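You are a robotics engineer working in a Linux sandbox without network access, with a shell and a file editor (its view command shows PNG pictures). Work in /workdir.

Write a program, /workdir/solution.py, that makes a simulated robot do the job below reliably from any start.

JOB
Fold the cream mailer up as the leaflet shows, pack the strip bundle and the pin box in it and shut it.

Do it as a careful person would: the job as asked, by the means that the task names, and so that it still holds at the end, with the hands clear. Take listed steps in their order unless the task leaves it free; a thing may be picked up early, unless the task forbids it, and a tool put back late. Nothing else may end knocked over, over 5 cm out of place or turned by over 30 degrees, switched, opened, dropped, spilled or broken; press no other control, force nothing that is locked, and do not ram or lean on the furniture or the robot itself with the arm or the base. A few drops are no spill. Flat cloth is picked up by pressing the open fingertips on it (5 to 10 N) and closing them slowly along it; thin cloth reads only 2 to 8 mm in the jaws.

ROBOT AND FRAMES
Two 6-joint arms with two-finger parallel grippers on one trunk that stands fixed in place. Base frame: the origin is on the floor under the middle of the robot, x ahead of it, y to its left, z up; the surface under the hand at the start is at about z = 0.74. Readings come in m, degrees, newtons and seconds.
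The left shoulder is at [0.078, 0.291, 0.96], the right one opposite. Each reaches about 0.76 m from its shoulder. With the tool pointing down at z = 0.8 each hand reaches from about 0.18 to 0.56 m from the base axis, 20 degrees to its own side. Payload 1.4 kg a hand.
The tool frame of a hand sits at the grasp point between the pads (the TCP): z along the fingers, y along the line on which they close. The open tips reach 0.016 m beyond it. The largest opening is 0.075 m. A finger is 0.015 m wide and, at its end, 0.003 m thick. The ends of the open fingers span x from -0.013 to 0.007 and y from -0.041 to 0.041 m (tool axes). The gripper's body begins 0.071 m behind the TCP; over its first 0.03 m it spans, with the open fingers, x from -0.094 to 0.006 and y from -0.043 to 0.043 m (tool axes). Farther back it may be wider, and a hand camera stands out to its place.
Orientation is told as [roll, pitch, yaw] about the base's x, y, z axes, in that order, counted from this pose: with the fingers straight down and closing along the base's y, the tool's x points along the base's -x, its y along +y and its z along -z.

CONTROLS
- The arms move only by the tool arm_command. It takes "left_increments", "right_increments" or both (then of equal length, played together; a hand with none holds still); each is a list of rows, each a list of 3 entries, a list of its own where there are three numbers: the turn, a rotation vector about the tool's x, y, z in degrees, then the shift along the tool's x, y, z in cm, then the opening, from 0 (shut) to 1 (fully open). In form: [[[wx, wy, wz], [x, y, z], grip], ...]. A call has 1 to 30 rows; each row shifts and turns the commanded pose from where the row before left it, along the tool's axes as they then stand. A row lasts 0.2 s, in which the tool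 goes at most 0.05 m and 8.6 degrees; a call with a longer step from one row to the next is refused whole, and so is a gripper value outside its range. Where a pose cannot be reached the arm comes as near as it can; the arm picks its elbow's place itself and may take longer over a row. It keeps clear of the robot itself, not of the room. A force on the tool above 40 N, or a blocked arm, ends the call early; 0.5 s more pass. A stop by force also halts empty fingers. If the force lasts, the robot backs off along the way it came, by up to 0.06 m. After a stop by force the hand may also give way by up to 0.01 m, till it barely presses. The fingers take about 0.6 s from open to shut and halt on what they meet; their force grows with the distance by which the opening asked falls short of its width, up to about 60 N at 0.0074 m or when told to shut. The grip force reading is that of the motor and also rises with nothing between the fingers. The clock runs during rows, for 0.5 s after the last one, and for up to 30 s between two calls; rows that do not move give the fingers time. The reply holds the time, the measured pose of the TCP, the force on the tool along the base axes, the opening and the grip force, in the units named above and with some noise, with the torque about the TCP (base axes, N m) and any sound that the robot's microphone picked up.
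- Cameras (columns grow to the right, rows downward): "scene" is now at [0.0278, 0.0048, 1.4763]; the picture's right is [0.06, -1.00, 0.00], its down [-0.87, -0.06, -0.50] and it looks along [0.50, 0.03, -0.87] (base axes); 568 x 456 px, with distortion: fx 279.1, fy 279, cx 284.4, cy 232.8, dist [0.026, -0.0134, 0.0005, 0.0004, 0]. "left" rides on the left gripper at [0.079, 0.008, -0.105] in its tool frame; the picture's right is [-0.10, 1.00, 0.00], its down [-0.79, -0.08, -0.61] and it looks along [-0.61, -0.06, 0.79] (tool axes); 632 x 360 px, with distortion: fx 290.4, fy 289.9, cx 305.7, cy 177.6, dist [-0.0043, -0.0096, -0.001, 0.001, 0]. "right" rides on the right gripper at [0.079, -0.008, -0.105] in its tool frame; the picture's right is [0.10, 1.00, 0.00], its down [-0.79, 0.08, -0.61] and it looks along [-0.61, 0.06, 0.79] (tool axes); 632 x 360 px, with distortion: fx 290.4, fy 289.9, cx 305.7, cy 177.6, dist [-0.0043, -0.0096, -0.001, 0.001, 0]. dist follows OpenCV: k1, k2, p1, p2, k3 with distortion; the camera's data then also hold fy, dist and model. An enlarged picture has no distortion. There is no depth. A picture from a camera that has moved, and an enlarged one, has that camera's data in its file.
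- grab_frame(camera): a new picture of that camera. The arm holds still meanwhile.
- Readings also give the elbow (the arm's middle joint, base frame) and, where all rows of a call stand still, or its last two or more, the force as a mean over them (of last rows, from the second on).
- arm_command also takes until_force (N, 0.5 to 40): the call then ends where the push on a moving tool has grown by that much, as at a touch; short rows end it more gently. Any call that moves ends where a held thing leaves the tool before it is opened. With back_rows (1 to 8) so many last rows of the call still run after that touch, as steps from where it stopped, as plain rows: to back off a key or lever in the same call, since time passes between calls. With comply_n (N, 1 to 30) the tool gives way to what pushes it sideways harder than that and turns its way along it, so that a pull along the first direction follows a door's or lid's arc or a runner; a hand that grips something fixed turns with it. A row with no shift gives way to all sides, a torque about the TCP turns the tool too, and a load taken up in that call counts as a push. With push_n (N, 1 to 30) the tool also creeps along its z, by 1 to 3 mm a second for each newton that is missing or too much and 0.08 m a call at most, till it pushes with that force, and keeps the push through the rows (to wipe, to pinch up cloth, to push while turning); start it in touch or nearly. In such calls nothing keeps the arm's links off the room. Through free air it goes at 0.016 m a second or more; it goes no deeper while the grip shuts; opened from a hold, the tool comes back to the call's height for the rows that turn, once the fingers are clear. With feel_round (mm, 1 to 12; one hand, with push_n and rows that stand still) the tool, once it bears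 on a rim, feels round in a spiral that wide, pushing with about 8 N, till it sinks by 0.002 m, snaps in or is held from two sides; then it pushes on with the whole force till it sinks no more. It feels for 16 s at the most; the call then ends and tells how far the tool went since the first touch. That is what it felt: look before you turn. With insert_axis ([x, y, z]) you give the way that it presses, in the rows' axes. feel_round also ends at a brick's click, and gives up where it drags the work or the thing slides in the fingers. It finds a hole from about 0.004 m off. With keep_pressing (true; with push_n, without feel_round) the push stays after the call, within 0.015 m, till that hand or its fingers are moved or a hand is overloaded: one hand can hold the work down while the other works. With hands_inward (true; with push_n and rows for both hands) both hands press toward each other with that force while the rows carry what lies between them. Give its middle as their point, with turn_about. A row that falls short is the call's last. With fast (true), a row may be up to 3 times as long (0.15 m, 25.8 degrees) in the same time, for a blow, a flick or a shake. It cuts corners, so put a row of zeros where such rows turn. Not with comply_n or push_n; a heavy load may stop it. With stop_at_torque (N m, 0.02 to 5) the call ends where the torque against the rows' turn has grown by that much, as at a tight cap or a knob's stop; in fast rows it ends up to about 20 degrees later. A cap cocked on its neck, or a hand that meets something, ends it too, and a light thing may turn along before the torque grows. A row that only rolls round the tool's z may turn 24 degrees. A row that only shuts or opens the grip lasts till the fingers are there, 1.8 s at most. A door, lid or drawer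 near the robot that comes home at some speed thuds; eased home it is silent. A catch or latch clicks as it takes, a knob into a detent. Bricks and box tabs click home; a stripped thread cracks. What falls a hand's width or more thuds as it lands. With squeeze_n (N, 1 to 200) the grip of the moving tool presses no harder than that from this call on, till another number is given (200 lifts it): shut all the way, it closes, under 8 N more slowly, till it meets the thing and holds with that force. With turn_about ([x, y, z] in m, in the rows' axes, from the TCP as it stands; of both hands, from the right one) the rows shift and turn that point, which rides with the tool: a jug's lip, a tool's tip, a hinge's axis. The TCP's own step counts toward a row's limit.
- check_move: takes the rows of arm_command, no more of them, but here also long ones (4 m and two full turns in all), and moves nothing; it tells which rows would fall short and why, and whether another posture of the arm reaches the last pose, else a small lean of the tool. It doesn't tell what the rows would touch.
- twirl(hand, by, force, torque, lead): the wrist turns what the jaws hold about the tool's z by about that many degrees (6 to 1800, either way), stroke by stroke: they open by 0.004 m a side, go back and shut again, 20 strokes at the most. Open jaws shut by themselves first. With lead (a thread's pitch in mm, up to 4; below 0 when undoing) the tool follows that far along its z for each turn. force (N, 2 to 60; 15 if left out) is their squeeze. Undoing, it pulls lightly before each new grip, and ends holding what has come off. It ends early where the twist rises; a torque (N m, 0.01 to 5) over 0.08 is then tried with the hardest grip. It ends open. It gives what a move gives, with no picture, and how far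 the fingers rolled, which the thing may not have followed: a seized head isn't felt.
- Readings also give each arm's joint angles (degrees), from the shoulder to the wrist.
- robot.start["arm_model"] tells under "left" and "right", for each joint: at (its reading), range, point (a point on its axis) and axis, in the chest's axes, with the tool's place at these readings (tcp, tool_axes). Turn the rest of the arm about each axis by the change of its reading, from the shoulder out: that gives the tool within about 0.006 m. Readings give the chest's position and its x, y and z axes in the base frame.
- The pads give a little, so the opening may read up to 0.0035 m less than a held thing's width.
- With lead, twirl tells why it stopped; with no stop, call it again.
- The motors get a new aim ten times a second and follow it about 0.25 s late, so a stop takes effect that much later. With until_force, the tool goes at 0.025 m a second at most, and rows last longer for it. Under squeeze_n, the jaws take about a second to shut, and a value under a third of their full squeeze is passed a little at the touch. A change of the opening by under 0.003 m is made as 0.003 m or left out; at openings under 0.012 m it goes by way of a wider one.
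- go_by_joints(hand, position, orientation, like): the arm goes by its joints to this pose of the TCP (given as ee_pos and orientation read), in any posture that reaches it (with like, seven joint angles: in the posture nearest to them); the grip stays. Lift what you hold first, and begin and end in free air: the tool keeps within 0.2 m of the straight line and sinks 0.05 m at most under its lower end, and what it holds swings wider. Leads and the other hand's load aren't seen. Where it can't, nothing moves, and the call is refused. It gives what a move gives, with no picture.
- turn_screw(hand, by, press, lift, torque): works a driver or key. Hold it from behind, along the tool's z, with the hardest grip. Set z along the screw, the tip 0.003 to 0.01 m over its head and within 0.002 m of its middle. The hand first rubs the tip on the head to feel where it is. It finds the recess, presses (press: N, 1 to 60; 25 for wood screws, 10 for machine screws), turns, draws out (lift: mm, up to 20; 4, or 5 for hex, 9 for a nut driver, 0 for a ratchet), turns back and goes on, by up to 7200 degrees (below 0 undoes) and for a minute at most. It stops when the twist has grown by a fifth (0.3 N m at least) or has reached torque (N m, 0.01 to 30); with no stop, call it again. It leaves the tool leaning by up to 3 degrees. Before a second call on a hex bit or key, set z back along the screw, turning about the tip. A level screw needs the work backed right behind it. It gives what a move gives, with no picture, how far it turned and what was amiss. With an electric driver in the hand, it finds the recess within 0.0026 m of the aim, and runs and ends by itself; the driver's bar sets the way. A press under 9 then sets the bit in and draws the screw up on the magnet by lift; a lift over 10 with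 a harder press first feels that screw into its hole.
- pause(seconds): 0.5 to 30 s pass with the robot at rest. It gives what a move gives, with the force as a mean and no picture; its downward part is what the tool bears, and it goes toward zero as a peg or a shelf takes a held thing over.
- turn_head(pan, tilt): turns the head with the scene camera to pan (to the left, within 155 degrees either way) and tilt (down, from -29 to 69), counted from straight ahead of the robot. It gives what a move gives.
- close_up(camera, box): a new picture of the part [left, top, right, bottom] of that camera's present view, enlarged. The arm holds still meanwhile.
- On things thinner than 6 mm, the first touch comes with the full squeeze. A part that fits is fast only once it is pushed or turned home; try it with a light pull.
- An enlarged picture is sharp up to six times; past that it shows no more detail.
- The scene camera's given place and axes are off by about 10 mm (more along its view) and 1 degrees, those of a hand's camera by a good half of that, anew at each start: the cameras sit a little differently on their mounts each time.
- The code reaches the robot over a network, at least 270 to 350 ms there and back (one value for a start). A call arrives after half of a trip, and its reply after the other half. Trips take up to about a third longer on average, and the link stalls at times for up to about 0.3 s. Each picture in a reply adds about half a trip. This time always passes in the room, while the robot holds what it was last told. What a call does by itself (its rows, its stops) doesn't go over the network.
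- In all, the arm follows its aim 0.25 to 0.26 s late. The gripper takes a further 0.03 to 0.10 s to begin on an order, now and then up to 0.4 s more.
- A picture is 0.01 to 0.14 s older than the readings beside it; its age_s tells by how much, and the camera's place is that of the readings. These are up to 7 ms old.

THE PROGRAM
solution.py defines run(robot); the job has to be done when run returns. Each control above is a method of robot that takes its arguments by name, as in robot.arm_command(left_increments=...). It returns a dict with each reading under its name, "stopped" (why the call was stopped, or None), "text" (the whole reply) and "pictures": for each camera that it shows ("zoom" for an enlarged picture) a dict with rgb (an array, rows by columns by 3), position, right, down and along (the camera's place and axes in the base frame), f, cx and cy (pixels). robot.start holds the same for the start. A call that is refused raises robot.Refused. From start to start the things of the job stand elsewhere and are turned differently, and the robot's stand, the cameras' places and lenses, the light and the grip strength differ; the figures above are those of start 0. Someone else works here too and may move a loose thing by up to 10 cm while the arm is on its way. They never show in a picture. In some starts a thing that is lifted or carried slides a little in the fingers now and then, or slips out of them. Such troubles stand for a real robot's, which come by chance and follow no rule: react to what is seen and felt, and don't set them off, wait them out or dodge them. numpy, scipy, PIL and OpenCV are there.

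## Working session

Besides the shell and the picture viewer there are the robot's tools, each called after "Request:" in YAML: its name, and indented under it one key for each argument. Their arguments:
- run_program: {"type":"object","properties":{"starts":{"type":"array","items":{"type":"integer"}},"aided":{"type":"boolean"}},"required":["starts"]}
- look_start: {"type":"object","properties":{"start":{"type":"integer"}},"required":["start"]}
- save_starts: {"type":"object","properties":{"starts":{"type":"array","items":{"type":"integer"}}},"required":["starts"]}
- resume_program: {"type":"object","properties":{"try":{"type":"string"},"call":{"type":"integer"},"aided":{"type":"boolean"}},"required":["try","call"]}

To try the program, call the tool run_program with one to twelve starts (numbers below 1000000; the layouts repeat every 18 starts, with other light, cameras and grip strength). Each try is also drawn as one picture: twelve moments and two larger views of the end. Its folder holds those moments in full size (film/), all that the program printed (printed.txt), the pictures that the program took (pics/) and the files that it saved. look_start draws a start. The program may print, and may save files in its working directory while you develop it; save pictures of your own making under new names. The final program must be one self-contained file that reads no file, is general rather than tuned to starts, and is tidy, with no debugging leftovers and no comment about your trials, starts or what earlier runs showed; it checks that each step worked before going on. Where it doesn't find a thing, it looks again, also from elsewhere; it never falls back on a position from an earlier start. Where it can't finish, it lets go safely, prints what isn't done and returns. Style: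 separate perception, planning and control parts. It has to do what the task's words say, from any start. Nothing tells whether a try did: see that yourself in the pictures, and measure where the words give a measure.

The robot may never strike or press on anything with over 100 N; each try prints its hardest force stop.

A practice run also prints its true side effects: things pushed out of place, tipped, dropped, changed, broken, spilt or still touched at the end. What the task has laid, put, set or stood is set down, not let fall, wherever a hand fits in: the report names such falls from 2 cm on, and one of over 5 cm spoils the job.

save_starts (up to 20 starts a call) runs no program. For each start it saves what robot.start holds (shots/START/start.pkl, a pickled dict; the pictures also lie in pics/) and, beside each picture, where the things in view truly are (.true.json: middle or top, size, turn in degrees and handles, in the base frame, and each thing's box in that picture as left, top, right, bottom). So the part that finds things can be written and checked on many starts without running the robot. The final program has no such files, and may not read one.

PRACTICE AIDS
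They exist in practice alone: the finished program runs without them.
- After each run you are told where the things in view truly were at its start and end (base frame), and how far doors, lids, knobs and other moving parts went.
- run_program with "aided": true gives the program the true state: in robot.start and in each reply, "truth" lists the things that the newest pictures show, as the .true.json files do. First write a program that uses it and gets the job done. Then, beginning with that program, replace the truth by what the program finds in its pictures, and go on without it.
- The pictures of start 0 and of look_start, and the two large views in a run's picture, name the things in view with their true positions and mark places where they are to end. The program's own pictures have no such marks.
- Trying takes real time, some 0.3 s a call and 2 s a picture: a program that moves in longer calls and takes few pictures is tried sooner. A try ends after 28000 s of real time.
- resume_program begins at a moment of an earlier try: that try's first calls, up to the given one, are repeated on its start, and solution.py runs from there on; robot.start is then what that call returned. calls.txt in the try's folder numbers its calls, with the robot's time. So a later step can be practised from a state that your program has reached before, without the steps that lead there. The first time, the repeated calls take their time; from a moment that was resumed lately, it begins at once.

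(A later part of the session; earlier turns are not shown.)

```bash
cd /workdir && cat src/e_arm.py
```

```text
# ================================================================ control

JOINTS = [0, 1, 3, 4, 5, 6]                                # the readings that belong to real joints
GAIN = np.array([80.0, 80, 80, 10, 10, 10])                # N m per radian of lag
FRICTION = np.array([0.4, 0.85, 0.55, 0.65, 0.55, 0.5])    # degrees by which a joint trails its command
PLAY = np.array([0.155, 0, 0, 0, 0, 0])                    # degrees by which a link trails its motor


class Chain:
    """An arm's joints as the robot describes them."""

    def __init__(self, model, chest):
        self.zero = np.array(model['at'])[JOINTS]
        self.limits = np.array(model['range'])[JOINTS]
        self.points = np.array(model['point'])[JOINTS] + chest
        self.axes = np.array([unit(model['axis'][j]) for j in JOINTS])
        U, _, V = np.linalg.svd(np.array(model['tool_axes']).T)
        self.tool = pose(U @ V, np.array(model['tcp']) + chest)
        tool, points, axes = self.place(np.array([0, 0, 90, 90, 90, 0.0]))
        wrist = np.r_[points[5, :2], points[4, 2]]
        forearm = points[3] - points[2]
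        self.root = np.r_[points[0, :2], points[1, 2]]
        self.wrist = carried(inverse(tool), wrist)
        self.links = [points[1, 0] - points[0, 0], points[2, 2] - points[1, 2], np.linalg.norm(forearm), points[3, 2] - wrist[2]]
        self.crank = math.atan2(forearm[2], forearm[0])
        self.sense = np.sign([axes[0, 2], 1, 1, 1, axes[4, 0], axes[5, 2]])

    def place(self, q):
        """For one posture or an array of them: the tool pose, a point on each joint's axis, and the axes."""
        T, points, axes = np.broadcast_to(np.eye(4), q.shape[:-1] + (4, 4)), [], []
        for k, (point, axis) in enumerate(zip(self.points, self.axes)):
            points.append(T[..., :3, :3] @ point + T[..., :3, 3])
            axes.append(T[..., :3, :3] @ axis)
            T = T @ swung(axis, q[..., k] - self.zero[k], point)
        return T @ self.tool, np.stack(points, -2), np.stack(axes, -2)

    def solve(self, T, offset):
        """Readings for tool poses (one or an array), and the degrees to spare: below 0 out of reach."""
        R = T[..., :3, :3]
        wrist = T[..., :3, 3] + R @ self.wrist - self.root
        yaw = np.arctan2(wrist[..., 1], wrist[..., 0])
        out = np.stack([np.cos(yaw), np.sin(yaw), 0 * yaw], -1)
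        along, aside = np.sum(R[..., 2] * out, -1), np.sum(R[..., 2] * np.cross(Z, out), -1)
        pitch = np.arctan2(along, -R[..., 2, 2])
        normal = out * np.cos(pitch)[..., None] + Z * np.sin(pitch)[..., None]
        roll = np.arctan2(np.sum(R[..., 1] * normal, -1), -np.sum(R[..., 0] * normal, -1))
        r = np.hypot(wrist[..., 0], wrist[..., 1]) - self.links[0] - self.links[3] * np.sin(pitch)
        h = wrist[..., 2] + self.links[3] * np.cos(pitch)
        upper, fore, d = self.links[1], self.links[2], np.hypot(r, h)
        cosine = (d * d - upper ** 2 - fore ** 2) / (2 * upper * fore)
        bend = np.arccos(np.clip(cosine, -1, 1))
        shoulder = np.arctan2(r, h) - np.arctan2(fore * np.sin(bend), upper + fore * np.cos(bend))
        elbow = bend + self.crank
        q = np.degrees(np.stack([yaw, shoulder, elbow, -pitch - shoulder - elbow, np.arcsin(np.clip(aside, -1, 1)), -roll], -1))
        q = q * self.sense + [0, 0, 0, 180, 90, 0] - offset
        spare = np.minimum(q - self.limits[:, 0], self.limits[:, 1] - q).min(-1)
        return q, np.minimum(spare, (upper + fore - d) / MM - 4)


class Link:
    """The robot, with its latest readings."""

    def __init__(self, robot):
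        self.robot, self.reading, self.arms = robot, robot.start, []

    def call(self, name, **arguments):
        reply = getattr(self.robot, name)(**arguments)
        if 'left_ee_pos' in reply:
            self.reading = reply
        return reply

    def drive(self, orders, **options):
        """Plays commanded postures and openings ({arm: (postures, openings)}, of equal length) in as few calls as may be."""
        goals = {arm: arm.chain.place(np.clip(postures, *arm.chain.limits.T))[0] for arm, (postures, _) in orders.items()}
        widths = {arm: openings for arm, (_, openings) in orders.items()}
        done, total = 0, len(next(iter(goals.values())))
        while done < total:
            rows, sources = {arm: [] for arm in goals}, []
            for i in range(done, total):
                count = math.ceil(max(max(1, np.linalg.norm(goal[i, :3, 3] - arm.aim[:3, 3]) / 0.048,
                                          angle_between(arm.aim, goal[i]) / 8.3) for arm, goal in goals.items()))
                if len(sources) + count > 30:
                    break
                sources += [i] * count
                for arm, goal in goals.items():
                    arm.width = float(np.clip(widths[arm][i], 0, OPEN))
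                    for T in [between(arm.aim, goal[i], (k + 1) / count) for k in range(count)]:
                        D, arm.aim = inverse(arm.aim) @ T, T
                        rows[arm].append([np.degrees(turn_vector(D[:3, :3])).tolist(), (100 * D[:3, 3]).tolist(), arm.width / OPEN])
            reply = self.call('arm_command', **{f'{arm.side}_increments': rows[arm] for arm in goals}, **options)
            stopped, done = reply['stopped'] or '', sources[-1] + 1
            shortfalls = re.findall(r'short by ([\d.]+) m and ([\d.]+) degrees', reply['text'])
            if 'left the tool' in stopped:
                # A stop sets what is commanded of both arms to where they are; both take up their orders again.
                row = re.search(r'row (\d+)', stopped)
                done = sources[int(row.group(1)) - 1] if row else done - 1
                for arm in self.arms:
                    goals.setdefault(arm, np.tile(arm.aim, (total, 1, 1)))
                    widths.setdefault(arm, [arm.width] * total)
                    arm.aim, arm.adrift = arm.chain.place(arm.read('joint angles')[JOINTS])[0], True
            elif stopped or any(float(far) > 0.008 or float(turned) > 6 for far, turned in shortfalls):
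                for arm in self.arms if stopped else goals:
                    arm.take_up()
                    arm.adrift = True
                raise Trouble(f'the arm was stopped: {stopped or "out of reach"}')
            elif shortfalls:
                for arm in goals:
                    arm.adrift = True


class Arm:
    """One arm, moved in true coordinates: the errors of its readings, its friction and its give are allowed for."""

    def __init__(self, link, side):
        self.link, self.side = link, side
        link.arms.append(self)
        start = link.reading
        self.chain = Chain(start['arm_model'][side], np.array(start['chest position']))
        self.base = self.chain.points[0] * [1, 1, 0]
        self.offset, self.stand, self.lead = np.zeros(6), np.eye(4), np.zeros(6)
        self.mount = inverse(self.pose()) @ View(start['pictures'][side]).told
        self.width = float(self.read('width'))
        self.adrift = False
        self.take_up()

    def read(self, name):
        return np.array(self.link.reading[f'{self.side}_{name}'])

    def angles(self):
        return self.read('joint angles')[JOINTS] - PLAY * np.clip(self.lead / FRICTION, -1, 1)

    def pose_at(self, q):
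        return self.stand @ self.chain.place(q + self.offset)[0]

    def pose(self):
        return self.pose_at(self.angles())

    def take_up(self):
        """Takes the present posture for what is wanted and commanded."""
        self.lead = np.zeros(6)
        self.wanted = self.angles()
        self.aim = self.chain.place(self.wanted)[0]
        self.last = Stop(self.pose(), self.width)

    def regain(self):
        """After a stop the commanded pose is known only roughly; in free air it is set outright."""
        roll, pitch, yaw = Rotation.from_matrix(self.aim[:3, :3] * [-1, 1, -1]).as_euler('xyz', degrees=True)
        self.link.call('go_by_joints', hand=self.side, position=self.aim[:3, 3].tolist(), orientation=[roll, pitch, yaw],
                       like=self.read('joint angles').tolist())
        self.adrift = False

    def miss(self):
        """How far the fingertips are from where they are wanted."""
        return np.linalg.norm(carried(self.pose(), TIP) - carried(self.pose_at(self.wanted), TIP))

    def solve(self, T):
        """The readings at which the tool truly has these poses, and the degrees to spare."""
        return self.chain.solve(inverse(self.stand) @ T, self.offset)

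    def give(self, q, push, at):
        """How far each joint has to be commanded past its place for the tool to exert a force."""
        T, points, axes = self.chain.place(q + self.offset)
        return np.degrees(np.cross(axes, carried(T, at) - points) @ push / GAIN)

    def balls(self, postures, width):
        """The hand and the arm in some postures as balls (x, y, z, radius); the hand's come first."""
        T, points, _ = self.chain.place(np.atleast_2d(postures) + self.offset)
        hand = hand_balls(width)
        limbs = [points[:, a] + s * (points[:, b] - points[:, a]) for a, b, count in ((4, 3, 2), (3, 2, 6), (2, 1, 4))
                 for s in np.arange(count) / count]
        centres = np.concatenate([hand[:, :3] @ T[:, :3, :3].transpose(0, 2, 1) + T[:, None, :3, 3], np.stack(limbs, 1)], 1)
        radii = np.r_[hand[:, 3], np.full(len(limbs), 0.045)]
        return np.dstack([carried(self.stand, centres), np.tile(radii, (len(T), 1))])

    def commands(self, postures, extras=0):
        """What to command for a run of postures: each is led by the joints' friction."""
        commands = []
        for q in postures:
            self.lead = np.clip(self.lead + 4 * (q - self.wanted), -FRICTION, FRICTION)
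            self.wanted = q
            commands.append(q + self.lead)
        return np.array(commands) + extras

    def orders(self, stops):
        """The commands and openings for some stops."""
        postures, spare = self.solve(np.array([stop.T for stop in stops]))
        if spare.min() < 0:
            raise Trouble(f'the {self.side} arm does not reach')
        gives = np.array([self.give(q, stop.push, stop.at) for q, stop in zip(postures, stops)])
        self.last = stops[-1]
        return self.commands(postures, gives), [stop.width for stop in stops]

    def follow(self, stops, **options):
        """Runs through stops, one to a row."""
        self.link.drive({self: self.orders(stops)}, **options)

    def swing(self, postures, width):
        """Goes through postures by the joints."""
        way = [self.wanted]
        for q in postures:
            a, far = way[-1], np.linalg.norm(self.pose_at(q)[:3, 3] - self.pose_at(way[-1])[:3, 3])
            count = math.ceil(max(1, far / 0.036, np.abs(q - a).max() / 7))
            way += [a + s * (q - a) for s in np.r_[np.arange(1, count), count - 0.3, count] / count]
        self.last = Stop(self.pose_at(way[-1]), width)
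        self.link.drive({self: (self.commands(way[1:]), [width] * len(way[1:]))})

    def settle(self, within=1.0 * MM):
        """Nudges the joints that friction has left short, till the fingertips are where they are wanted."""
        for _ in range(4):
            miss = untwist(self.pose_at(self.wanted), self.pose(), carried(self.pose(), TIP))
            if np.linalg.norm(miss[3:]) < within and np.linalg.norm(miss[:3]) < 15 * within:
                break
            short = self.wanted - self.angles()
            same_way = short * self.lead > 0
            nudged = np.where(same_way, self.lead + short, np.sign(short) * FRICTION * 0.9)
            self.lead = np.where(np.abs(short) > 0.12, nudged, self.lead)
            self.link.drive({self: ([self.wanted + self.lead], [self.width])})

    def calibrate(self, sightings):
        """Fits the joints' offsets and the arm's stand to pairs of readings and true camera poses."""
        def apply(x):
            self.offset, self.stand = 3 * x[:6], twist(x[6:] * spread((0.3, 0.3, 1), (12, 6, 4)), self.base + Z)

        def misfit(x):
            apply(x)
            misses = [untwist(T, self.pose_at(q) @ self.mount, carried(self.pose_at(q), TIP)) for q, T in sightings]
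            return np.r_[(np.array(misses) / spread(0.25, 0.8)).ravel(), x]

        apply(least_squares(misfit, np.zeros(12), loss='soft_l1', f_scale=3).x)

    def look(self):
        """A picture from the hand's camera, placed by the calibration, with the hand itself masked."""
        view = View(self.link.call('grab_frame', camera=self.side)['pictures'][self.side])
        view.q = self.angles()
        tool = self.pose()
        view.T = tool @ self.mount
        view.hide([carried(tool, part) for part in hand_parts(float(self.read('width')))[:9]])
        return view
```

```bash
cd /workdir && cat src/f_job.py
```

```text
# ================================================================ the job

# Where a hand looks from for its calibration: tilt aside, tilt outward, roll (degrees), distance (m).
CALIBRATION_LOOKS = [(0, 10, 0, 0.25), (35, 10, 70, 0.23), (30, 30, -60, 0.22), (-35, 10, -80, 0.23), (-30, 30, 60, 0.22), (0, 35, 0, 0.2)]


class Job:
    def __init__(self, robot):
        self.link = Link(robot)
        self.left, self.right = Arm(self.link, 'left'), Arm(self.link, 'right')
        self.box = None
        self.things = {}

    # ------------------------------------------------------------ moving and looking

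    def hand(self, side):
        return self.right if side > 0 else self.left

    def other(self, arm):
        return self.right if arm is self.left else self.left

    def picture(self, arm):
        """A hand camera's picture, with the other arm masked."""
        view, other = arm.look(), self.other(arm)
        view.hide_balls(other.balls(other.angles(), other.width)[0])
        return view

    def hold(self, seconds):
        self.link.call('pause', seconds=seconds)

    def room(self, arm):
        other = self.other(arm)
        return Room(np.vstack([self.box.cloud(), *self.things.values()]), other.balls(other.wanted, other.width)[0])

    def go(self, arm, stop):
        """Takes a hand to a stop (base frame) by a free way."""
        q, spare = arm.solve(stop.T)
        if spare < 0:
            raise Trouble(f'the {arm.side} arm does not reach')
        way = self.room(arm).route(arm, q, max(stop.width, arm.width))
        arm.swing(way, stop.width)
        if arm.adrift or arm.miss() > 0.008:
            arm.regain()

    def approach(self, arm, stop):
        """Takes a hand to a stop given in the mailer's frame."""
        self.go(arm, placed(self.box.T, [stop])[0])

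    def play(self, arm, stops, **options):
        """Runs through stops given in the mailer's frame; a single one is gone to in a straight line."""
        stops = placed(self.box.T, stops)
        arm.follow(line(arm.last, stops[0], 0.008, 4) + stops[1:], **options)

    def together(self, ways):
        """Takes both hands through their stops ({arm: stops}, equally many, in the base frame) in step."""
        rows = {arm: [] for arm in ways}
        for legs in zip(*[zip([arm.last] + stops, stops) for arm, stops in ways.items()]):
            count = max(len(line(a, b, 0.012, 4)) for a, b in legs)
            for arm, (a, b) in zip(ways, legs):
                rows[arm] += line(a, b, least=count)
        self.link.drive({arm: arm.orders(stops) for arm, stops in rows.items()})

    def look(self, arm, ranges=None, doubt=(1, 3)):
        """Brings the mailer's place, and the creases with a range of angles given, up to date from a hand's camera."""
        views, ranges = [self.picture(arm)], ranges or {}
        box_spread = spread((0.2, 0.2, doubt[0]), (doubt[1], doubt[1], 1))
        rough = fit_mailer(self.box, views, box_spread, {name: (high - low) / 2 for name, (low, high) in ranges.items()})
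        self.box = fit_mailer(search_folds(rough, views, ranges), views, box_spread, dict.fromkeys(ranges, 2), (4, 3, 2, 2))
        return views[0]

    def calibrate(self, arm, target):
        """Learns an arm's errors from its camera's pictures of the mailer."""
        rng, sightings = np.random.default_rng(1), []
        out = unit((target - arm.base) * [1, 1, 0])
        across = np.cross(Z, out)
        for aside, outward, roll, distance in CALIBRATION_LOOKS:
            room = self.room(arm)
            for share, farther in ((1, 0), (0.8, 0), (1, 0.05), (0.6, 0), (0.8, 0.1), (0.4, 0.05), (0.6, 0.15)):
                R = turn(out, aside * share) @ turn(across, -outward * share - 100 * farther) @ turn(Z, roll * share) @ tool_axes(-Z, -out)
                T = tool_at(R, target - R @ arm.mount[:3, 2] * (distance + farther), arm.mount[:3, 3])
                T[2, 3] = max(T[2, 3], TABLE + 0.08)
                q, spare = arm.solve(T)
                if spare > 6 and room.gaps(arm, q, OPEN)[0] > 0.03:
                    break
            else:
                continue
            self.go(arm, Stop(T, OPEN))
            if not sightings:
                picture = self.link.call('grab_frame', camera=arm.side)['pictures'][arm.side]
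                mount = fit_mount(View(picture), arm.mount, float(arm.read('width')))
                arm.mount = arm.mount if mount is None else mount
            view = self.picture(arm)
            told, rough = view.T.copy(), len(sightings) < 2
            view.spread = spread(4, 15) if rough else spread(1.5, 6)
            for attempt in range(8):
                view.T = twist(rng.normal(size=6) * spread(2.5, 4) * (attempt > 0), told[:3, 3]) @ told
                fit = fit_mailer(self.box, [view], np.full(6, 1e-6), {}, (40, 30, 20, 14, 10, 6, 4, 3, 2, 2)[0 if rough else 2:])
                matched, sought = fit.support[0]
                if matched > max(30, 0.7 * sought):
                    sightings.append((view.q, view.T))
                    arm.calibrate(sightings)
                    break
        if len(sightings) < 3:
            raise Trouble(f'the {arm.side} camera does not make out the mailer')

    # ------------------------------------------------------------ front and back walls

    def raise_wall(self, wall, enough):
        """Pinches a wall between its edge and the floor and swings it up, till it stays up far enough."""
        arm, span = self.left, WALL_PINCHES[wall][2] + 0.005
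        wide = span + (0.008 if wall == 'front' else 0.0055)
        for _ in range(7):
            self.approach(arm, moved(wall_pinch(wall, -3 if wall == 'front' else max(-3, self.box.angles[wall] - 10), wide, 0, wide), Z * 0.055))
            self.look(arm, {wall: (0, 70)})
            rest = self.box.angles[wall]
            if rest > enough:
                return
            start = -3 if wall == 'front' else max(-3, rest - 10)
            top, width = min(58, 88 - rest + start), span * math.cos(math.radians(rest - start))
            pinch = lambda tilt, force, opening, asked=None: wall_pinch(wall, tilt, opening, force, asked or opening)
            self.play(arm, [moved(pinch(start, 0, wide), Z * h) for h in (0.045, 0.035, 0.025, 0.017, 0.01, 0.005)] + [pinch(start, force, wide) for force in (0, 7, 14, 20, 20)])
            self.play(arm, [pinch(start, 20, w, width - 0.012) for w in np.linspace(wide - 0.002, width, 5)], squeeze_n=14)
            self.play(arm, [pinch(tilt, 20, width, width - 0.012) for tilt in np.linspace(start, top, 20)])
            self.hold(3)
            self.box.angles[wall] = rest = springs_back_to(top + rest - start)
            end = -3 if wall == 'front' else rest - 10
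            back = [pinch(top + s * (end - top), 15, width + s * (wide - width)) for s in np.linspace(0, 1, 9)]
            self.play(arm, back + through([moved(back[-1], Z * 0.002), backed(back[-1], 0.05)]), squeeze_n=200)
        raise Trouble(f'the {wall} wall does not come up')

    def take_lid(self):
        """Grips the raised lid."""
        arm, rest = self.left, self.box.angles['back']
        start = max(rest, 48)
        astride = lambda out: moved(lid_fork(rest, 0.055, steeper=start - rest, out=out), -Z * 0.0004 * (start - rest))
        self.approach(arm, astride(0.055))
        self.look(arm, {'back': (rest - 8, rest + 8)})
        rest = self.box.angles['back']
        self.play(arm, through([astride(0.055), astride(0)], 0.012))
        self.play(arm, through([astride(0), lid_fork(start)], 0.008) + [lid_fork(start)] * 3)
        self.box.angles['back'] = start

    def fold_back(self):
        """Folds the back wall far past square by the lid, so that it stays square, and lets go."""
        arm = self.left
        self.play(arm, [lid_bend(back) for back in np.r_[np.arange(self.box.angles['back'], 140, 3.5), np.linspace(140, 156, 10)]])
        self.hold(7)
        self.play(arm, [lid_fork(back, push=-2 * Z) for back in np.linspace(150, 90, 16)] + [lid_fork(90, w) for w in (0.01, 0.03, 0.055, 0.055)])
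        self.play(arm, through([lid_fork(90, 0.055), lid_fork(90, 0.055, out=0.06)], 0.012))
        self.box.angles.update({'back': 87, 'ear_b+': -10, 'ear_b-': -10})

    def take_front(self, arm):
        """Grips the raised front wall and stands it upright."""
        self.approach(arm, backed(front_fork(self.box.angles['front'], 0.03), 0.07))
        self.look(arm, {'front': (35, 95)})
        rest = self.box.angles['front']
        self.play(arm, through([backed(front_fork(rest, 0.03), 0.06), front_fork(rest, 0.03)], 0.01) + [front_fork(rest, w) for w in (0.02, 0.01, 0, 0, 0)])
        self.play(arm, [front_fork(angle, push=-4 * Z) for angle in np.linspace(rest, 90, 8)])
        self.box.angles['front'] = 90

    def carry(self, arm, T):
        """Slides the mailer, which a hand holds, to a new place."""
        held = inverse(self.box.T) @ arm.last.T
        count = math.ceil(max(2, np.linalg.norm(T[:3, 3] - self.box.T[:3, 3]) / 0.012, angle_between(T, self.box.T) / 4))
        arm.follow([Stop(between(self.box.T, T, s) @ held, arm.width) for s in np.linspace(0, 1, count + 1)])
        self.box.T = T.copy()

    def leave_front(self, arm, rest):
        self.play(arm, [front_fork(angle) for angle in np.linspace(90, rest, 6)] + [front_fork(rest, w) for w in (0.01, 0.02, 0.03, 0.03)]
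                  + line(front_fork(rest, 0.03), backed(front_fork(rest, 0.03), 0.06)))
        self.box.angles['front'] = rest


    # ------------------------------------------------------------ ears and side walls

    def press(self, arm, force):
        """The hand that holds the mailer presses it on the table."""
        arm.follow(line(arm.last, arm.last._replace(push=-force * Z), least=3))

    def fold_flap(self, side, flap, enough):
        """Pushes an ear or a wing well past square, till it stays in far enough."""
        arm, name, top = self.hand(side), sided(flap, side), 158
        parent = PANELS[name][0]
        sweep = lambda start, end: flap_sweep(self.box.angles, flap, side, start, end)
        self.approach(arm, sweep(self.box.angles[name], top)[0][0])
        for _ in range(3):
            self.look(arm, {name: (-30, 115), parent: (self.box.angles[parent] - 8, self.box.angles[parent] + 5)})
            if self.box.angles[name] > enough:
                return
            way, stops = sweep(self.box.angles[name], top)
            self.play(arm, through(way, 0.012) + stops)
            self.hold(5)
            self.box.angles[name] = rest = springs_back_to(top - 6)
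            self.play(arm, sweep(top, rest - 10)[1] + through(sweep(rest - 10, top)[0][::-1], 0.012))
            top += 6
        raise Trouble(f'the flap {name} does not stay in')

    def stand_back(self, side):
        """Pushes the back wall upright again."""
        arm, rest = self.hand(side), self.box.angles['back']
        way = [backed(wing_push(rest, 0.012), 0.04), wing_push(rest, 0.012)]
        self.approach(arm, mirrored(way, side)[0])
        self.play(arm, mirrored(through(way) + [wing_push(back) for back in np.linspace(rest, 95, 10)] + [wing_push(95)] * 3
                                + through([wing_push(95), wing_push(80), backed(wing_push(80), 0.05)], 0.01), side))
        self.box.angles['back'] = 86

    def roll_side(self, side):
        """Raises a side flap, rolls it over the ears and seats its tabs; the hand ends holding the double wall."""
        arm, holder = self.hand(side), self.hand(-side)
        course = lambda rows: mirrored([side_stop(*row) for row in rows], side)
        pinch = lambda width, force: mirrored([side_pinch(width, -force * Z)], side)[0]
        held = inverse(self.box.T) @ holder.last.T
        tipped = lambda angle: Stop(swung(-side * Y, angle, mm(-93 * side, 0)) @ held, 0.0)
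        self.approach(arm, course(SHOVEL)[0])
        self.play(holder, [tipped(angle) for angle in (0, 0, 2, 4, 6, 8)])
        self.play(arm, through(course(SHOVEL), 0.01))
        self.together({arm: placed(self.box.T, course(SIDE_UP[:2])), holder: placed(self.box.T, [tipped(6), tipped(0)])})
        self.press(holder, 8)
        self.play(arm, through(course(SIDE_UP[1:] + SIDE_OVER), 0.008, 4))
        self.play(arm, [pinch(width, 3) for width in (0.015, 0.008, 0, 0, 0)] + [pinch(0, force) for force in (6, 9, 12, 12)])
        self.play(arm, [pinch(0, 12)] * 8, squeeze_n=4)
        self.play(arm, [pinch(0, 3)] * 3, squeeze_n=200)
        self.box.angles.update({sided(name, side): angle for name, angle in ROLLED.items()})

    def take_side(self, side):
        """Grips a finished side wall."""
        arm, pinch = self.hand(side), lambda width: mirrored([side_pinch(width, height=30)], side)[0]
        self.approach(arm, backed(pinch(0.035), 0.06))
        self.look(arm)
        self.play(arm, through([backed(pinch(0.035), 0.06), pinch(0.035)], 0.01) + [pinch(width) for width in (0.025, 0.015, 0, 0, 0)])

    def let_go(self, arm, way=0.065):
        """Opens a hand and draws it back along its fingers."""
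        opened = [Stop(arm.last.T, width) for width in (arm.width, 0.012, 0.022, 0.03, 0.03)]
        arm.follow(opened + line(opened[-1], backed(opened[-1], way)))

    # ------------------------------------------------------------ the lid

    def take_tuck(self, side):
        arm = self.hand(side)
        fork = lambda width: tuck_fork(side, self.box.angles['lid'], self.box.angles['tuck'], width)
        self.approach(arm, backed(fork(0.04), 0.045))
        self.look(arm, {name: (self.box.angles[name] - 10, self.box.angles[name] + 10) for name in ('lid', 'tuck')})
        self.play(arm, through([backed(fork(0.04), 0.045), fork(0.04)], 0.01) + [fork(width) for width in (0.03, 0.02, 0.01, 0, 0, 0)])

    def crease_tuck(self):
        """The right hand folds the tuck flap past square and lets it come back, still holding it."""
        bent = lambda tuck: tuck_fork(1, np.interp(tuck, (50, 105), (0, -13)), tuck, push=0.018 * tuck * Y)
        self.play(self.right, [bent(tuck) for tuck in np.linspace(self.box.angles['tuck'], 105, 24)])
        self.hold(4)
        self.play(self.right, [tuck_fork(1, lid, tuck) for lid, tuck in np.linspace((-10, 100), (0, 48), 12)])
        self.box.angles.update(lid=0, tuck=48)

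    def shut_lid(self):
        """Lowers the lid, turns the tuck flap in behind the front wall and presses the lid home."""
        arm = self.left
        first = lambda: ridge_pinch(self.box.angles['lid'], self.box.angles['tuck'], 0, 16, 0)
        self.approach(arm, moved(first(), 0.025 * Z))
        self.look(arm, {name: (self.box.angles[name] - 10, self.box.angles[name] + 10) for name in ('lid', 'tuck')})
        self.play(arm, through([moved(first(), 0.025 * Z), first()] + [ridge_pinch(*row) for row in RIDGE_PINCH + LID_DOWN], 0.005, 3))
        self.play(arm, [stop for row in LID_HOME for stop in [lid_press(*row)] * 2][:2] + through([lid_press(*row) for row in LID_HOME], 0.005, 3))
        self.hold(8)
        self.play(arm, through([lid_press(90, 0, 62, 0), backed(lid_press(90, 0, 62, 0), 0.07)]))
        self.box.angles.update(lid=90, tuck=90)
```

```bash
cd /workdir && cat dev/dev.py; ls dev; cat dev/e28.py; cat lib.py tools.py
```

```text
# ---- development helpers
import pickle, os, glob, sys, types, builtins, traceback
class _Mod(types.ModuleType):
    def __getattr__(self, k):
        try: return globals()[k]
        except KeyError: raise AttributeError(k)
def _hook():
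    sys.modules['<run_path>'] = _Mod('<run_path>')
if __name__ == '<run_path>':
    def print(*a, **k):
        with open('log.txt', 'a') as f: builtins.print(*a, file=f, **k)
else: _hook()
def dump(x, name): _hook(); pickle.dump(x, open(name, 'wb'))
np.set_printoptions(precision=2, suppress=True, linewidth=200)
TRUE = {'front': 'front wall', 'back': 'back wall', 'lid': 'lid', 'tuck': 'tuck flap'}
for _t, _w in (('+', 'right'), ('-', 'left')):
    TRUE.update({'ear_f' + _t: _w + ' front ear', 'ear_b' + _t: _w + ' back ear', 'outer' + _t: _w + ' outer wall', 'top' + _t: _w + ' wall top', 'inner' + _t: _w + ' inner wall', 'wing' + _t: _w + ' lid wing'})
def things(reply): return {t['name'].replace('cream mailer ', ''): t for t in reply.get('truth', [])}
def true_angles(reply):
    t = things(reply); return {k: t[n]['now'] for k, n in TRUE.items() if n in t}
def true_pose(reply):
    m = things(reply)['cream mailer']; return pose(turn(Z, m['yaw']), np.r_[m['centre'][:2], 0.7415])
def overlay(mailer, view, scale=1):
    im = cv2.resize(view.rgb, None, fx=scale, fy=scale, interpolation=cv2.INTER_CUBIC).copy()
    im[cv2.resize(view.hidden.astype(np.uint8), None, fx=scale, fy=scale) > 0, 2] = 90
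    e = seek_edges(mailer, view, 2)
    for p, good in zip((e.uv + 0.5) * scale - 0.5, e.found & (np.abs(e.offsets) < 1.5)):
        cv2.circle(im, tuple(np.rint(p * 8).astype(int)), 9, (0, 200, 0) if good else (255, 0, 0), -1, cv2.LINE_AA, 3)
    return im
_call = Link.call
def _logged(self, name, **kw):
    r = _call(self, name, **kw); self.n = getattr(self, 'n', 0) + 1
    if 'truth' in r: self.truth = r
    for l in r['text'].split('\n'):
        k = l.split(':')[0]
        if name in ('arm_command', 'pause', 'go_by_joints') and not any(k.endswith(e) for e in ('time_s', 'ee_pos', 'orientation', 'wrist_force', 'mean force', 'torque', 'width', 'gripper_force', 'joint angles', 'elbow', 'z of', 'chest position', 'chest axes', 'tilt', 'pressing with')): print('   #', self.n, l[:250])
    return r
Link.call = _logged
HIDE = set()
def ang(link, *names):
    a = {k: v for k, v in true_angles(link.truth).items() if k not in HIDE}; m = things(link.truth).get('cream mailer')
    return ' '.join(f'{k}={v:.0f}' for k, v in a.items() if (k in names if names else abs(v) > 0.7)) + (f" | {m['centre']} {m['yaw']} t{m['tilt']}" if m else '')
def show(arm, tag=''):
    d = untwist(arm.pose(), arm.pose_at(arm.wanted), carried(arm.pose(), TIP))
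    print(f'{arm.link.n:3d} {tag:10s} miss', (d[3:] * 1000).round(1), np.degrees(d[:3]).round(1), 'F', arm.read('wrist_force'), 'w', arm.read('width'), 'g', arm.read('gripper_force'), ang(arm.link))
def zoom(link, scene, p, half=60):
    u, v = scene.project(np.asarray(p))
    return link.call('close_up', camera='scene', box=[int(max(0, u - half)), int(max(0, v - half * 0.8)), int(u + half), int(v + half * 0.8)])
def _key(r): return '/workdir/states/%.1f_%s.pkl' % (r['time_s'], '_'.join('%.4f' % x for x in list(r['left_ee_pos']) + list(r['right_ee_pos'])))
def save(job, tag):
    link = job.link; link.call('pause', seconds=0.5); robot = link.robot; link.robot = None
    dump(job, _key(link.reading)); link.robot = robot
    print(f'== checkpoint {tag}: call {link.n}')
def load(robot):
    if not robot.start['time_s']: return None
    want = np.r_[robot.start['time_s'] * 0.003, robot.start['left_ee_pos'], robot.start['right_ee_pos']]
    far = lambda f: np.linalg.norm(np.array(os.path.basename(f)[:-4].split('_'), float) * [0.003, 1, 1, 1, 1, 1, 1] - want)
    name = min(glob.glob('/workdir/states/*.pkl'), key=far); print('resumed from', name, round(far(name), 4))
    _hook(); job = pickle.load(open(name, 'rb')); job.link.robot = robot; job.link.reading = robot.start; job.link.n = 0; job.link.arms = [job.left, job.right]
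    return job
P = mm
VERBOSE, FIX = [True], [False]
_play = Job.play
def _shown(self, arm, stops, **kw):
    _play(self, arm, stops, **kw)
    if VERBOSE[0]: show(arm, arm.side[0] + str(sys._getframe(1).f_lineno))
Job.play = _shown
_look = Job.look
def _looked(self, arm, free=None, *a, **k):
    m = self.box; v = _look(self, arm, free, *a, **k); r = self.box; t = true_angles(self.link.truth) if hasattr(self.link, 'truth') else {}
    print(f'    look {arm.side[0]}', r.support, (untwist(r.T, m.T, m.T[:3, 3]) / spread(1, 1))[2:], ' '.join(f'{n}={r.angles[n]:.0f}({t.get(n, np.nan):.0f})' for n in free or {}))
    cv2.imwrite(f'look_{self.link.n:03d}.png', overlay(r, v)[..., ::-1])
    w = View.__new__(View); w.__dict__.update(v.__dict__); w.smooth = w.light = None
    dump((m, w, free, self.link.truth['truth'] if hasattr(self.link, 'truth') else None), f'look_{self.link.n:03d}.pkl')
    z = View(zoom(self.link, self.scene, self.box.at(0, 20, 50), 70)['pictures']['zoom']); z.smooth = z.light = None
    dump((m, z, [a.balls(a.angles(), a.width)[0] for a in self.link.arms], self.link.truth['truth']), f'zoom_{self.link.n:03d}.pkl')
    if FIX[0]: fix(self)
    return v
Job.look = _looked
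def cheat(job):
    """perception stub from the truth"""
    r = job.link.reading; job.box = Mailer(true_pose(r)); t = things(r)
    job.scene = View(r['pictures']['scene'])
    c = (np.array(t['strip bundle']['centre']) + t['pin box']['centre']) / 2
    g = fill(np.array([(-.1, -.1), (.1, -.1), (.1, .1), (-.1, .1)]), .015)
    job.things['tray'] = np.c_[g + c[:2], np.full(len(g), .765)]
    job.things['leaflet'] = np.array([(.70, y, z) for y in np.arange(-.15, .45, .02) for z in np.arange(.74, 1.05, .02)])
def snap(job, p=None, half=90): zoom(job.link, job.scene, job.box.at(0, 0, 40) if p is None else p, half)

def fix(job):
    """dev: take the mailer's state from the truth"""
    t = job.link.truth; z = job.box.T[2, 3]; job.box.T = true_pose(t); job.box.T[2, 3] = z; job.box.angles.update(true_angles(t))
def spot(job, x, y, yaw): return pose(turn(Z, yaw), [x, y, job.box.T[2, 3]])

_together = Job.together
def _stepwise(self, ways):
    if not VERBOSE[0]: return _together(self, ways)
    for k in range(len(next(iter(ways.values())))):
        _together(self, {a: s[k:k + 1] for a, s in ways.items()})
        if VERBOSE[0] > 1: snap(self, None, 60)
        for a in ways: show(a, 'tog' + a.side[0])
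Job.together = _stepwise
def trouble(job, e):
    print('TROUBLE', e, [f'{f.name}:{f.lineno}' for f in traceback.extract_tb(e.__traceback__)]); snap(job)
base.py
cal0.py
dev.py
e1.py
e10.py
e11.py
e12.py
e13.py
e14.py
e15.py
e16.py
e17.py
e18.py
e19.py
e2.py
e20.py
e21.py
e22.py
e23.py
e24.py
e25.py
e26.py
e27.py
e28.py
e3.py
e4.py
e5.py
e6.py
e7.py
e8.py
e9.py
model.py
vision.py
def run(robot):
    job=load(robot); L,R,link=job.left,job.right,job.link; VERBOSE[0]=True; FIX[0]=True
    HIDE.update(sided(n,s) for n in ROLLED for s in (1,-1))
    try:
        job.go(R,Stop(pose(tool_axes(-Z,-X),[.3,-.2,.95]),OPEN))
        job.shut_lid(); job.go(L,Stop(pose(tool_axes(-Z,-X),[.25,.42,.95]),OPEN)); snap(job); show(L)
        job.hold(20); snap(job,None,50); show(L)
    except Trouble as e: trouble(job,e)
import glob as _g
for _f in sorted(_g.glob('/workdir/src/*.py'))+['/workdir/dev/dev.py']: exec(compile(open(_f).read(),_f,'exec'))
def grid(ims,cols,out='/workdir/tmp/a.png'):
    h=max(i.shape[0] for i in ims); w=max(i.shape[1] for i in ims); W=np.zeros((h*((len(ims)+cols-1)//cols),w*cols,3),np.uint8)
    for k,i in enumerate(ims): W[k//cols*h:k//cols*h+i.shape[0],k%cols*w:k%cols*w+i.shape[1]]=i
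    cv2.imwrite(out,W[...,::-1])
import sys,glob,os
from PIL import Image, ImageDraw
def sheet(files,out='tmp/a.png',cols=3,scale=1.0):
    ims=[Image.open(f).convert('RGB') for f in files]
    ims=[i.resize((int(i.width*scale),int(i.height*scale)),Image.LANCZOS) for i in ims]
    w=max(i.width for i in ims); h=max(i.height for i in ims)
    rows=(len(ims)+cols-1)//cols
    W=Image.new('RGB',(w*min(cols,len(ims)),h*rows))
    for k,(i,f) in enumerate(zip(ims,files)):
        ImageDraw.Draw(i).text((3,3),os.path.basename(f)[:-4],fill=(255,255,0))
        W.paste(i,((k%cols)*w,(k//cols)*h))
    W.save(out)
if __name__=='__main__':
    a=sys.argv[1:]
    cols=3;scale=1.0
    while a and a[0].startswith('-'):
        if a[0]=='-c': cols=int(a[1])
        if a[0]=='-s': scale=float(a[1])
        a=a[2:]
    sheet(a,cols=cols,scale=scale)
```

```bash
cd /workdir; for e in e20 e22 e24 e26 e27; do echo "--- $e"; cat dev/$e.py; done; echo; cat tmp/scene.py; cat tmp/end.py; cat tmp/opt.py
```

```text
--- e20
def run(robot):
    job=load(robot); L,R,link=job.left,job.right,job.link
    try:
        job.box.angles.update({'ear_b+':-11,'ear_b-':-11})
        job.take_front(L); job.carry(L,spot(job,.385,.25,-80)); job.press(L,10); show(L,'carried')
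        job.hold(3); show(L); fix(job); job.box.angles['back']-=.5; job.calibrate(R,job.box.at(130,0,0)); show(R); print(R.offset,untwist(R.stand,np.eye(4),R.base)/spread(1,1))
        save(job,'right')
        job.fold_ear(1,'ear_b'); job.fold_ear(1,'ear_f'); snap(job)
        save(job,'ears')
    except Trouble as e:
        print('TROUBLE', e); traceback.print_exc(file=open('log.txt','a')); snap(job)
--- e22
def up(self, arm, tag='',side=1):
    show(arm,'seen'+tag); snap(self, self.box.at(90*side,0,40), 60)
def run(robot):
    job=load(robot); L,R,link=job.left,job.right,job.link; VERBOSE[0]=False
    side=1; arm=R; holder=L
    course=lambda rows: mirrored([side_stop(*row) for row in rows], side)
    B=lambda stops: placed(job.box.T,stops)
    tip=lambda a,f=90: Stop(swung(-Y,a,mm(-93,0,0))@front_fork(f).T,0.0)
    try:
        job.stand_back(); show(R)
        job.approach(arm, course(SHOVEL)[0])
        job.play(holder,[front_fork(90)]*2+[tip(a) for a in (2,4,6,8)]); up(job,arm)
        job.play(arm, through(course(SHOVEL), 0.01))
        job.together({arm:B(course(SIDE_UP[:2])), holder:B([tip(6), tip(0)])}); up(job,arm)
        job.press(holder,8)
        job.play(arm, through(course(SIDE_UP[1:]), 0.008, 4)); up(job,arm)
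        save(job,'up')
        rows = SIDE_UP[-1:] + SIDE_OVER
        for k in range(0, len(rows) - 1, 2):
            job.play(arm, through(course(rows[k:k + 3]), 0.008, 4)); up(job,arm)
        job.play(arm, mirrored([side_pinch(w,-3*Z) for w in (0.015, 0.008, 0, 0, 0)], side)); up(job,arm)
        save(job,'rolled')
    except Trouble as e:
        print('TROUBLE', e); up(job,arm)
--- e24
def run(robot):
    job=load(robot); L,R,link=job.left,job.right,job.link; VERBOSE[0]=True
    try:
        job.play(R,[side_pinch(0,-f*Z) for f in (3,6,9,12,12)])
        job.play(R,[side_pinch(0,-12*Z)]*8,squeeze_n=4)
        job.play(R,[side_pinch(0,-3*Z)]*3,squeeze_n=200)
        job.play(R,[side_pinch(w,-0*Z) for w in (.012,.02,.02,.02)])
        job.play(R,line(side_pinch(.02),backed(side_pinch(.02),.065)))
        top=lambda z,f=0: Stop(tool_at(from_side(18,25,0),mm(88.5,-12,z+2.5)),0.0,-f*Z)
        job.play(R,[top(72)]*3); R.settle(); show(R)
        job.play(R,[top(z) for z in (68,64,62)])
        for f in (4,8,12,16,20):
            job.play(R,[top(61,f)]*3); print(link.reading['text'][-300:] if f==20 else '')
        job.play(R,[top(61),top(70),top(90),top(110)]); snap(job,job.box.at(90,0,40), 50)
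        job.look(R); save(job,'pressed')
    except Trouble as e:
        print('TROUBLE', e)
--- e26
def run(robot):
    job=load(robot); L,R,link=job.left,job.right,job.link; VERBOSE[0]=True
    try:
        job.roll_side(-1); snap(job)
        save(job,'rolled')
    except Trouble as e:
        print('TROUBLE', e); traceback.print_exc(file=open('log.txt','a')); snap(job)
--- e27
def run(robot):
    job=load(robot); L,R,link=job.left,job.right,job.link; VERBOSE[0]=True; FIX[0]=True
    HIDE.update(sided(n,s) for n in ROLLED for s in (1,-1))
    try:
        R.adrift=True; job.let_go(R); job.carry(L,spot(job,.42,.2,-100)); job.press(L,8); fix(job)
        job.take_tuck(1); job.crease_tuck(); snap(job)
        job.let_go(L); save(job,'tuck')
        job.fold_flap(-1,'wing',86); snap(job)
        job.let_go(R,.045); job.take_tuck(-1); save(job,'swapped')
        job.fold_flap(1,'wing',86); snap(job)
        job.let_go(L,.045); save(job,'wings'); VERBOSE[0]=2
        job.shut_lid(); snap(job); show(L)
    except Trouble as e: trouble(job,e)

from lib import *
import json,time
class Rb: pass
ims=[]
for k in range(18):
    r=Rb(); r.start=pickle.load(open(f'/workdir/shots/{k}/start.pkl','rb')); j=Job(r); v=View(r.start['pictures']['scene'])
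    t={x['name']:x for x in json.load(open(f'/workdir/shots/{k}/pics/000_scene.true.json'))['things']}
    for a in j.link.arms: b=a.balls(a.angles(),OPEN)[0]; b[:,3]+=.012; v.hide_balls(b)
    t0=time.time(); v.weigh(v.table_tint())
    m=find_mailer(Mailer(standing_at(.42,.15,0,TABLE+HALF)),v,.25,180); v.spread=spread(1,10)
    m=fit_mailer(m,[v],spread((1e-3,1e-3,5),(30,30,1e-3)),{},(6,4,3,2,2))
    its={n:find_item(n,v,standing_at(.4,-.15,0,.756),.3) for n in ITEMS}
    S=Surroundings(v,m,[T for T in its.values() if T is not None] or [standing_at(.4,-.15,0,.756)])
    err=lambda T,n,p: None if T is None else (*((T[:2,3]-t[n]['centre'][:2])*1000).round().astype(int).tolist(),round((heading(T[:3,0])-t[n]['yaw']+p/2)%p-p/2))
    print(k,m.support,err(m.T,'cream mailer',360),[err(T,n,180) for n,T in its.items()],'front %.3f'%S.front,'%.1fs'%(time.time()-t0))
    uv=v.project(lattice(S.xs,S.ys,[TABLE])[:,:,0]).astype(np.float32); im=cv2.remap(v.rgb,uv[...,0],uv[...,1],cv2.INTER_LINEAR)
    im[(S.to_low>0)&(S.to_low<.007)]=(0,255,0); im[(S.to_tall>0)&(S.to_tall<.007)]=(255,0,255); im[np.argmin(abs(S.xs-S.front))]=(0,255,255)
    ims.append(im[::-1,::-1][:,20:-25])
grid(ims,5)
exec(open('/workdir/tmp/opt.py').read())
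job=pickle.load(open(glob.glob('/workdir/states/361.5*')[0],'rb')); R=job.right; L=job.left
for a in (R,L): a.offset=np.zeros(6); a.stand=np.eye(4)
DONE={'front':90,'back':89,**{sided(n,s):a for n,a in ROLLED.items() for s in (1,-1)}}
def BOX(x,y,a): return pose(turn(Z,a),[x,y,.7415])
def sp(arm,stops,B):
    T=B@np.array([s.T for s in stops]); q,s=arm.solve(T); b=hand_balls(.01)
    c=b[:,:3]@np.swapaxes(T[...,:3,:3],-1,-2)+T[...,None,:3,3]
    g=(np.maximum(c[...,0]-PLATFORM[0],c[...,2]-PLATFORM[1])-b[:,3]).min(-1)
    col=(np.linalg.norm((c-arm.base)[...,:2],axis=-1)-b[:,3]).min(-1)-.075
    jump=np.abs(np.diff(q,axis=0)).max() if len(q)>1 else 0
    return min(s.min(),g.min()*1000-3,col.min()*1000,120-jump)
def apart(a,sa,b,sb,B):
    A=a.balls(a.solve(B@np.array([s.T for s in sa]))[0],sa[0].width).reshape(-1,4); C=b.balls(b.solve(B@np.array([s.T for s in sb]))[0],sb[0].width).reshape(-1,4)
    return 1000*(cdist(A[:,:3],C[:,:3])-A[:,3:]-C[:,3]).min()
@lru_cache(None)
def tr(items,skip=()): return tree({**DONE,**dict(items)},skip=skip)
def tuck_fork(tuck,x,beta,cam,width=0.0,lid=0):
    F=Mailer(np.eye(4),{**DONE,'tuck':tuck,'lid':lid}).frames()['tuck']
    return Stop(F@tool_at(turn(Z,-beta)@tool_axes(-Y,cam*X),mm(x,255)),width)
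exec(open('/workdir/tmp/ikmap.py').read())
from functools import lru_cache
@lru_cache(None)
def hp(w): return surface(hand_parts(w),0.004)
def tree(angles,only=None,skip=()):
    fr=Mailer(np.eye(4),angles).frames()
    return cKDTree(np.vstack([carried(fr[n],CLOUD[n]) for n in NAMES if n not in skip and (only is None or n in only)]))
def gap(T,w,tr,far=0.0,cap=.02):
    p=hp(w)
    if far: p=p[np.linalg.norm((p-TIP)*[1,0,1],axis=1)>far]
    p=carried(T,p); return min(tr.query(p,distance_upper_bound=cap)[0].min(),cap,p[:,2].min()+HALF)*1000
def spare(ch,stops,places,w=0.0):
    Ts=np.array([s.T for s in stops]); B=np.array([pose(turn(Z,a),[x,y,.7415]) for x,y,a in places])
    T=B[:,None]@Ts; q,s=ch.solve(T,0); b=hand_balls(w)
    c=b[:,:3]@np.swapaxes(T[...,:3,:3],-1,-2)+T[...,None,:3,3]
    g=(np.maximum(c[...,0]-PLATFORM[0],c[...,2]-PLATFORM[1])-b[:,3]).min(-1)
    return np.minimum(s,g*1000-3).min()
def climb(f,x0,sd,n=400,seed=0):
    rng=np.random.default_rng(seed); x=np.array(x0,float); best=f(x)
    for i in range(n):
        y=x+rng.normal(size=len(x))*sd*rng.choice([1,.4,.15]); v=f(y)
        if v>best: x,best=y,v
    return x.round(),round(best,1)
```

```bash
cd /workdir && ls shots/0 shots/0/pics; python3 tools.py -c 3 -s 1 $(for s in 0 2 3 14 15 17; do ls shots/$s/pics/*scene.png; done); ls -t tmp | head -30
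```

```text
shots/0:
pics
start.pkl

shots/0/pics:
000_left.json
000_left.png
000_left.true.json
000_right.json
000_right.png
000_right.true.json
000_scene.json
000_scene.png
000_scene.true.json
a.png
q.py
scene.py
o1.txt
m16.py
m17.py
m15.py
end.py
top2.py
m14.py
m13.py
m10.py
m12.py
m11.py
opt.py
m9.py
ikmap.py
m8.py
m7.py
m6.py
m5.py
m4.py
t1.py
m3.py
m2.py
m1.py
e_arm_new.py
cal3.py
fing2.py
stiff.py
```

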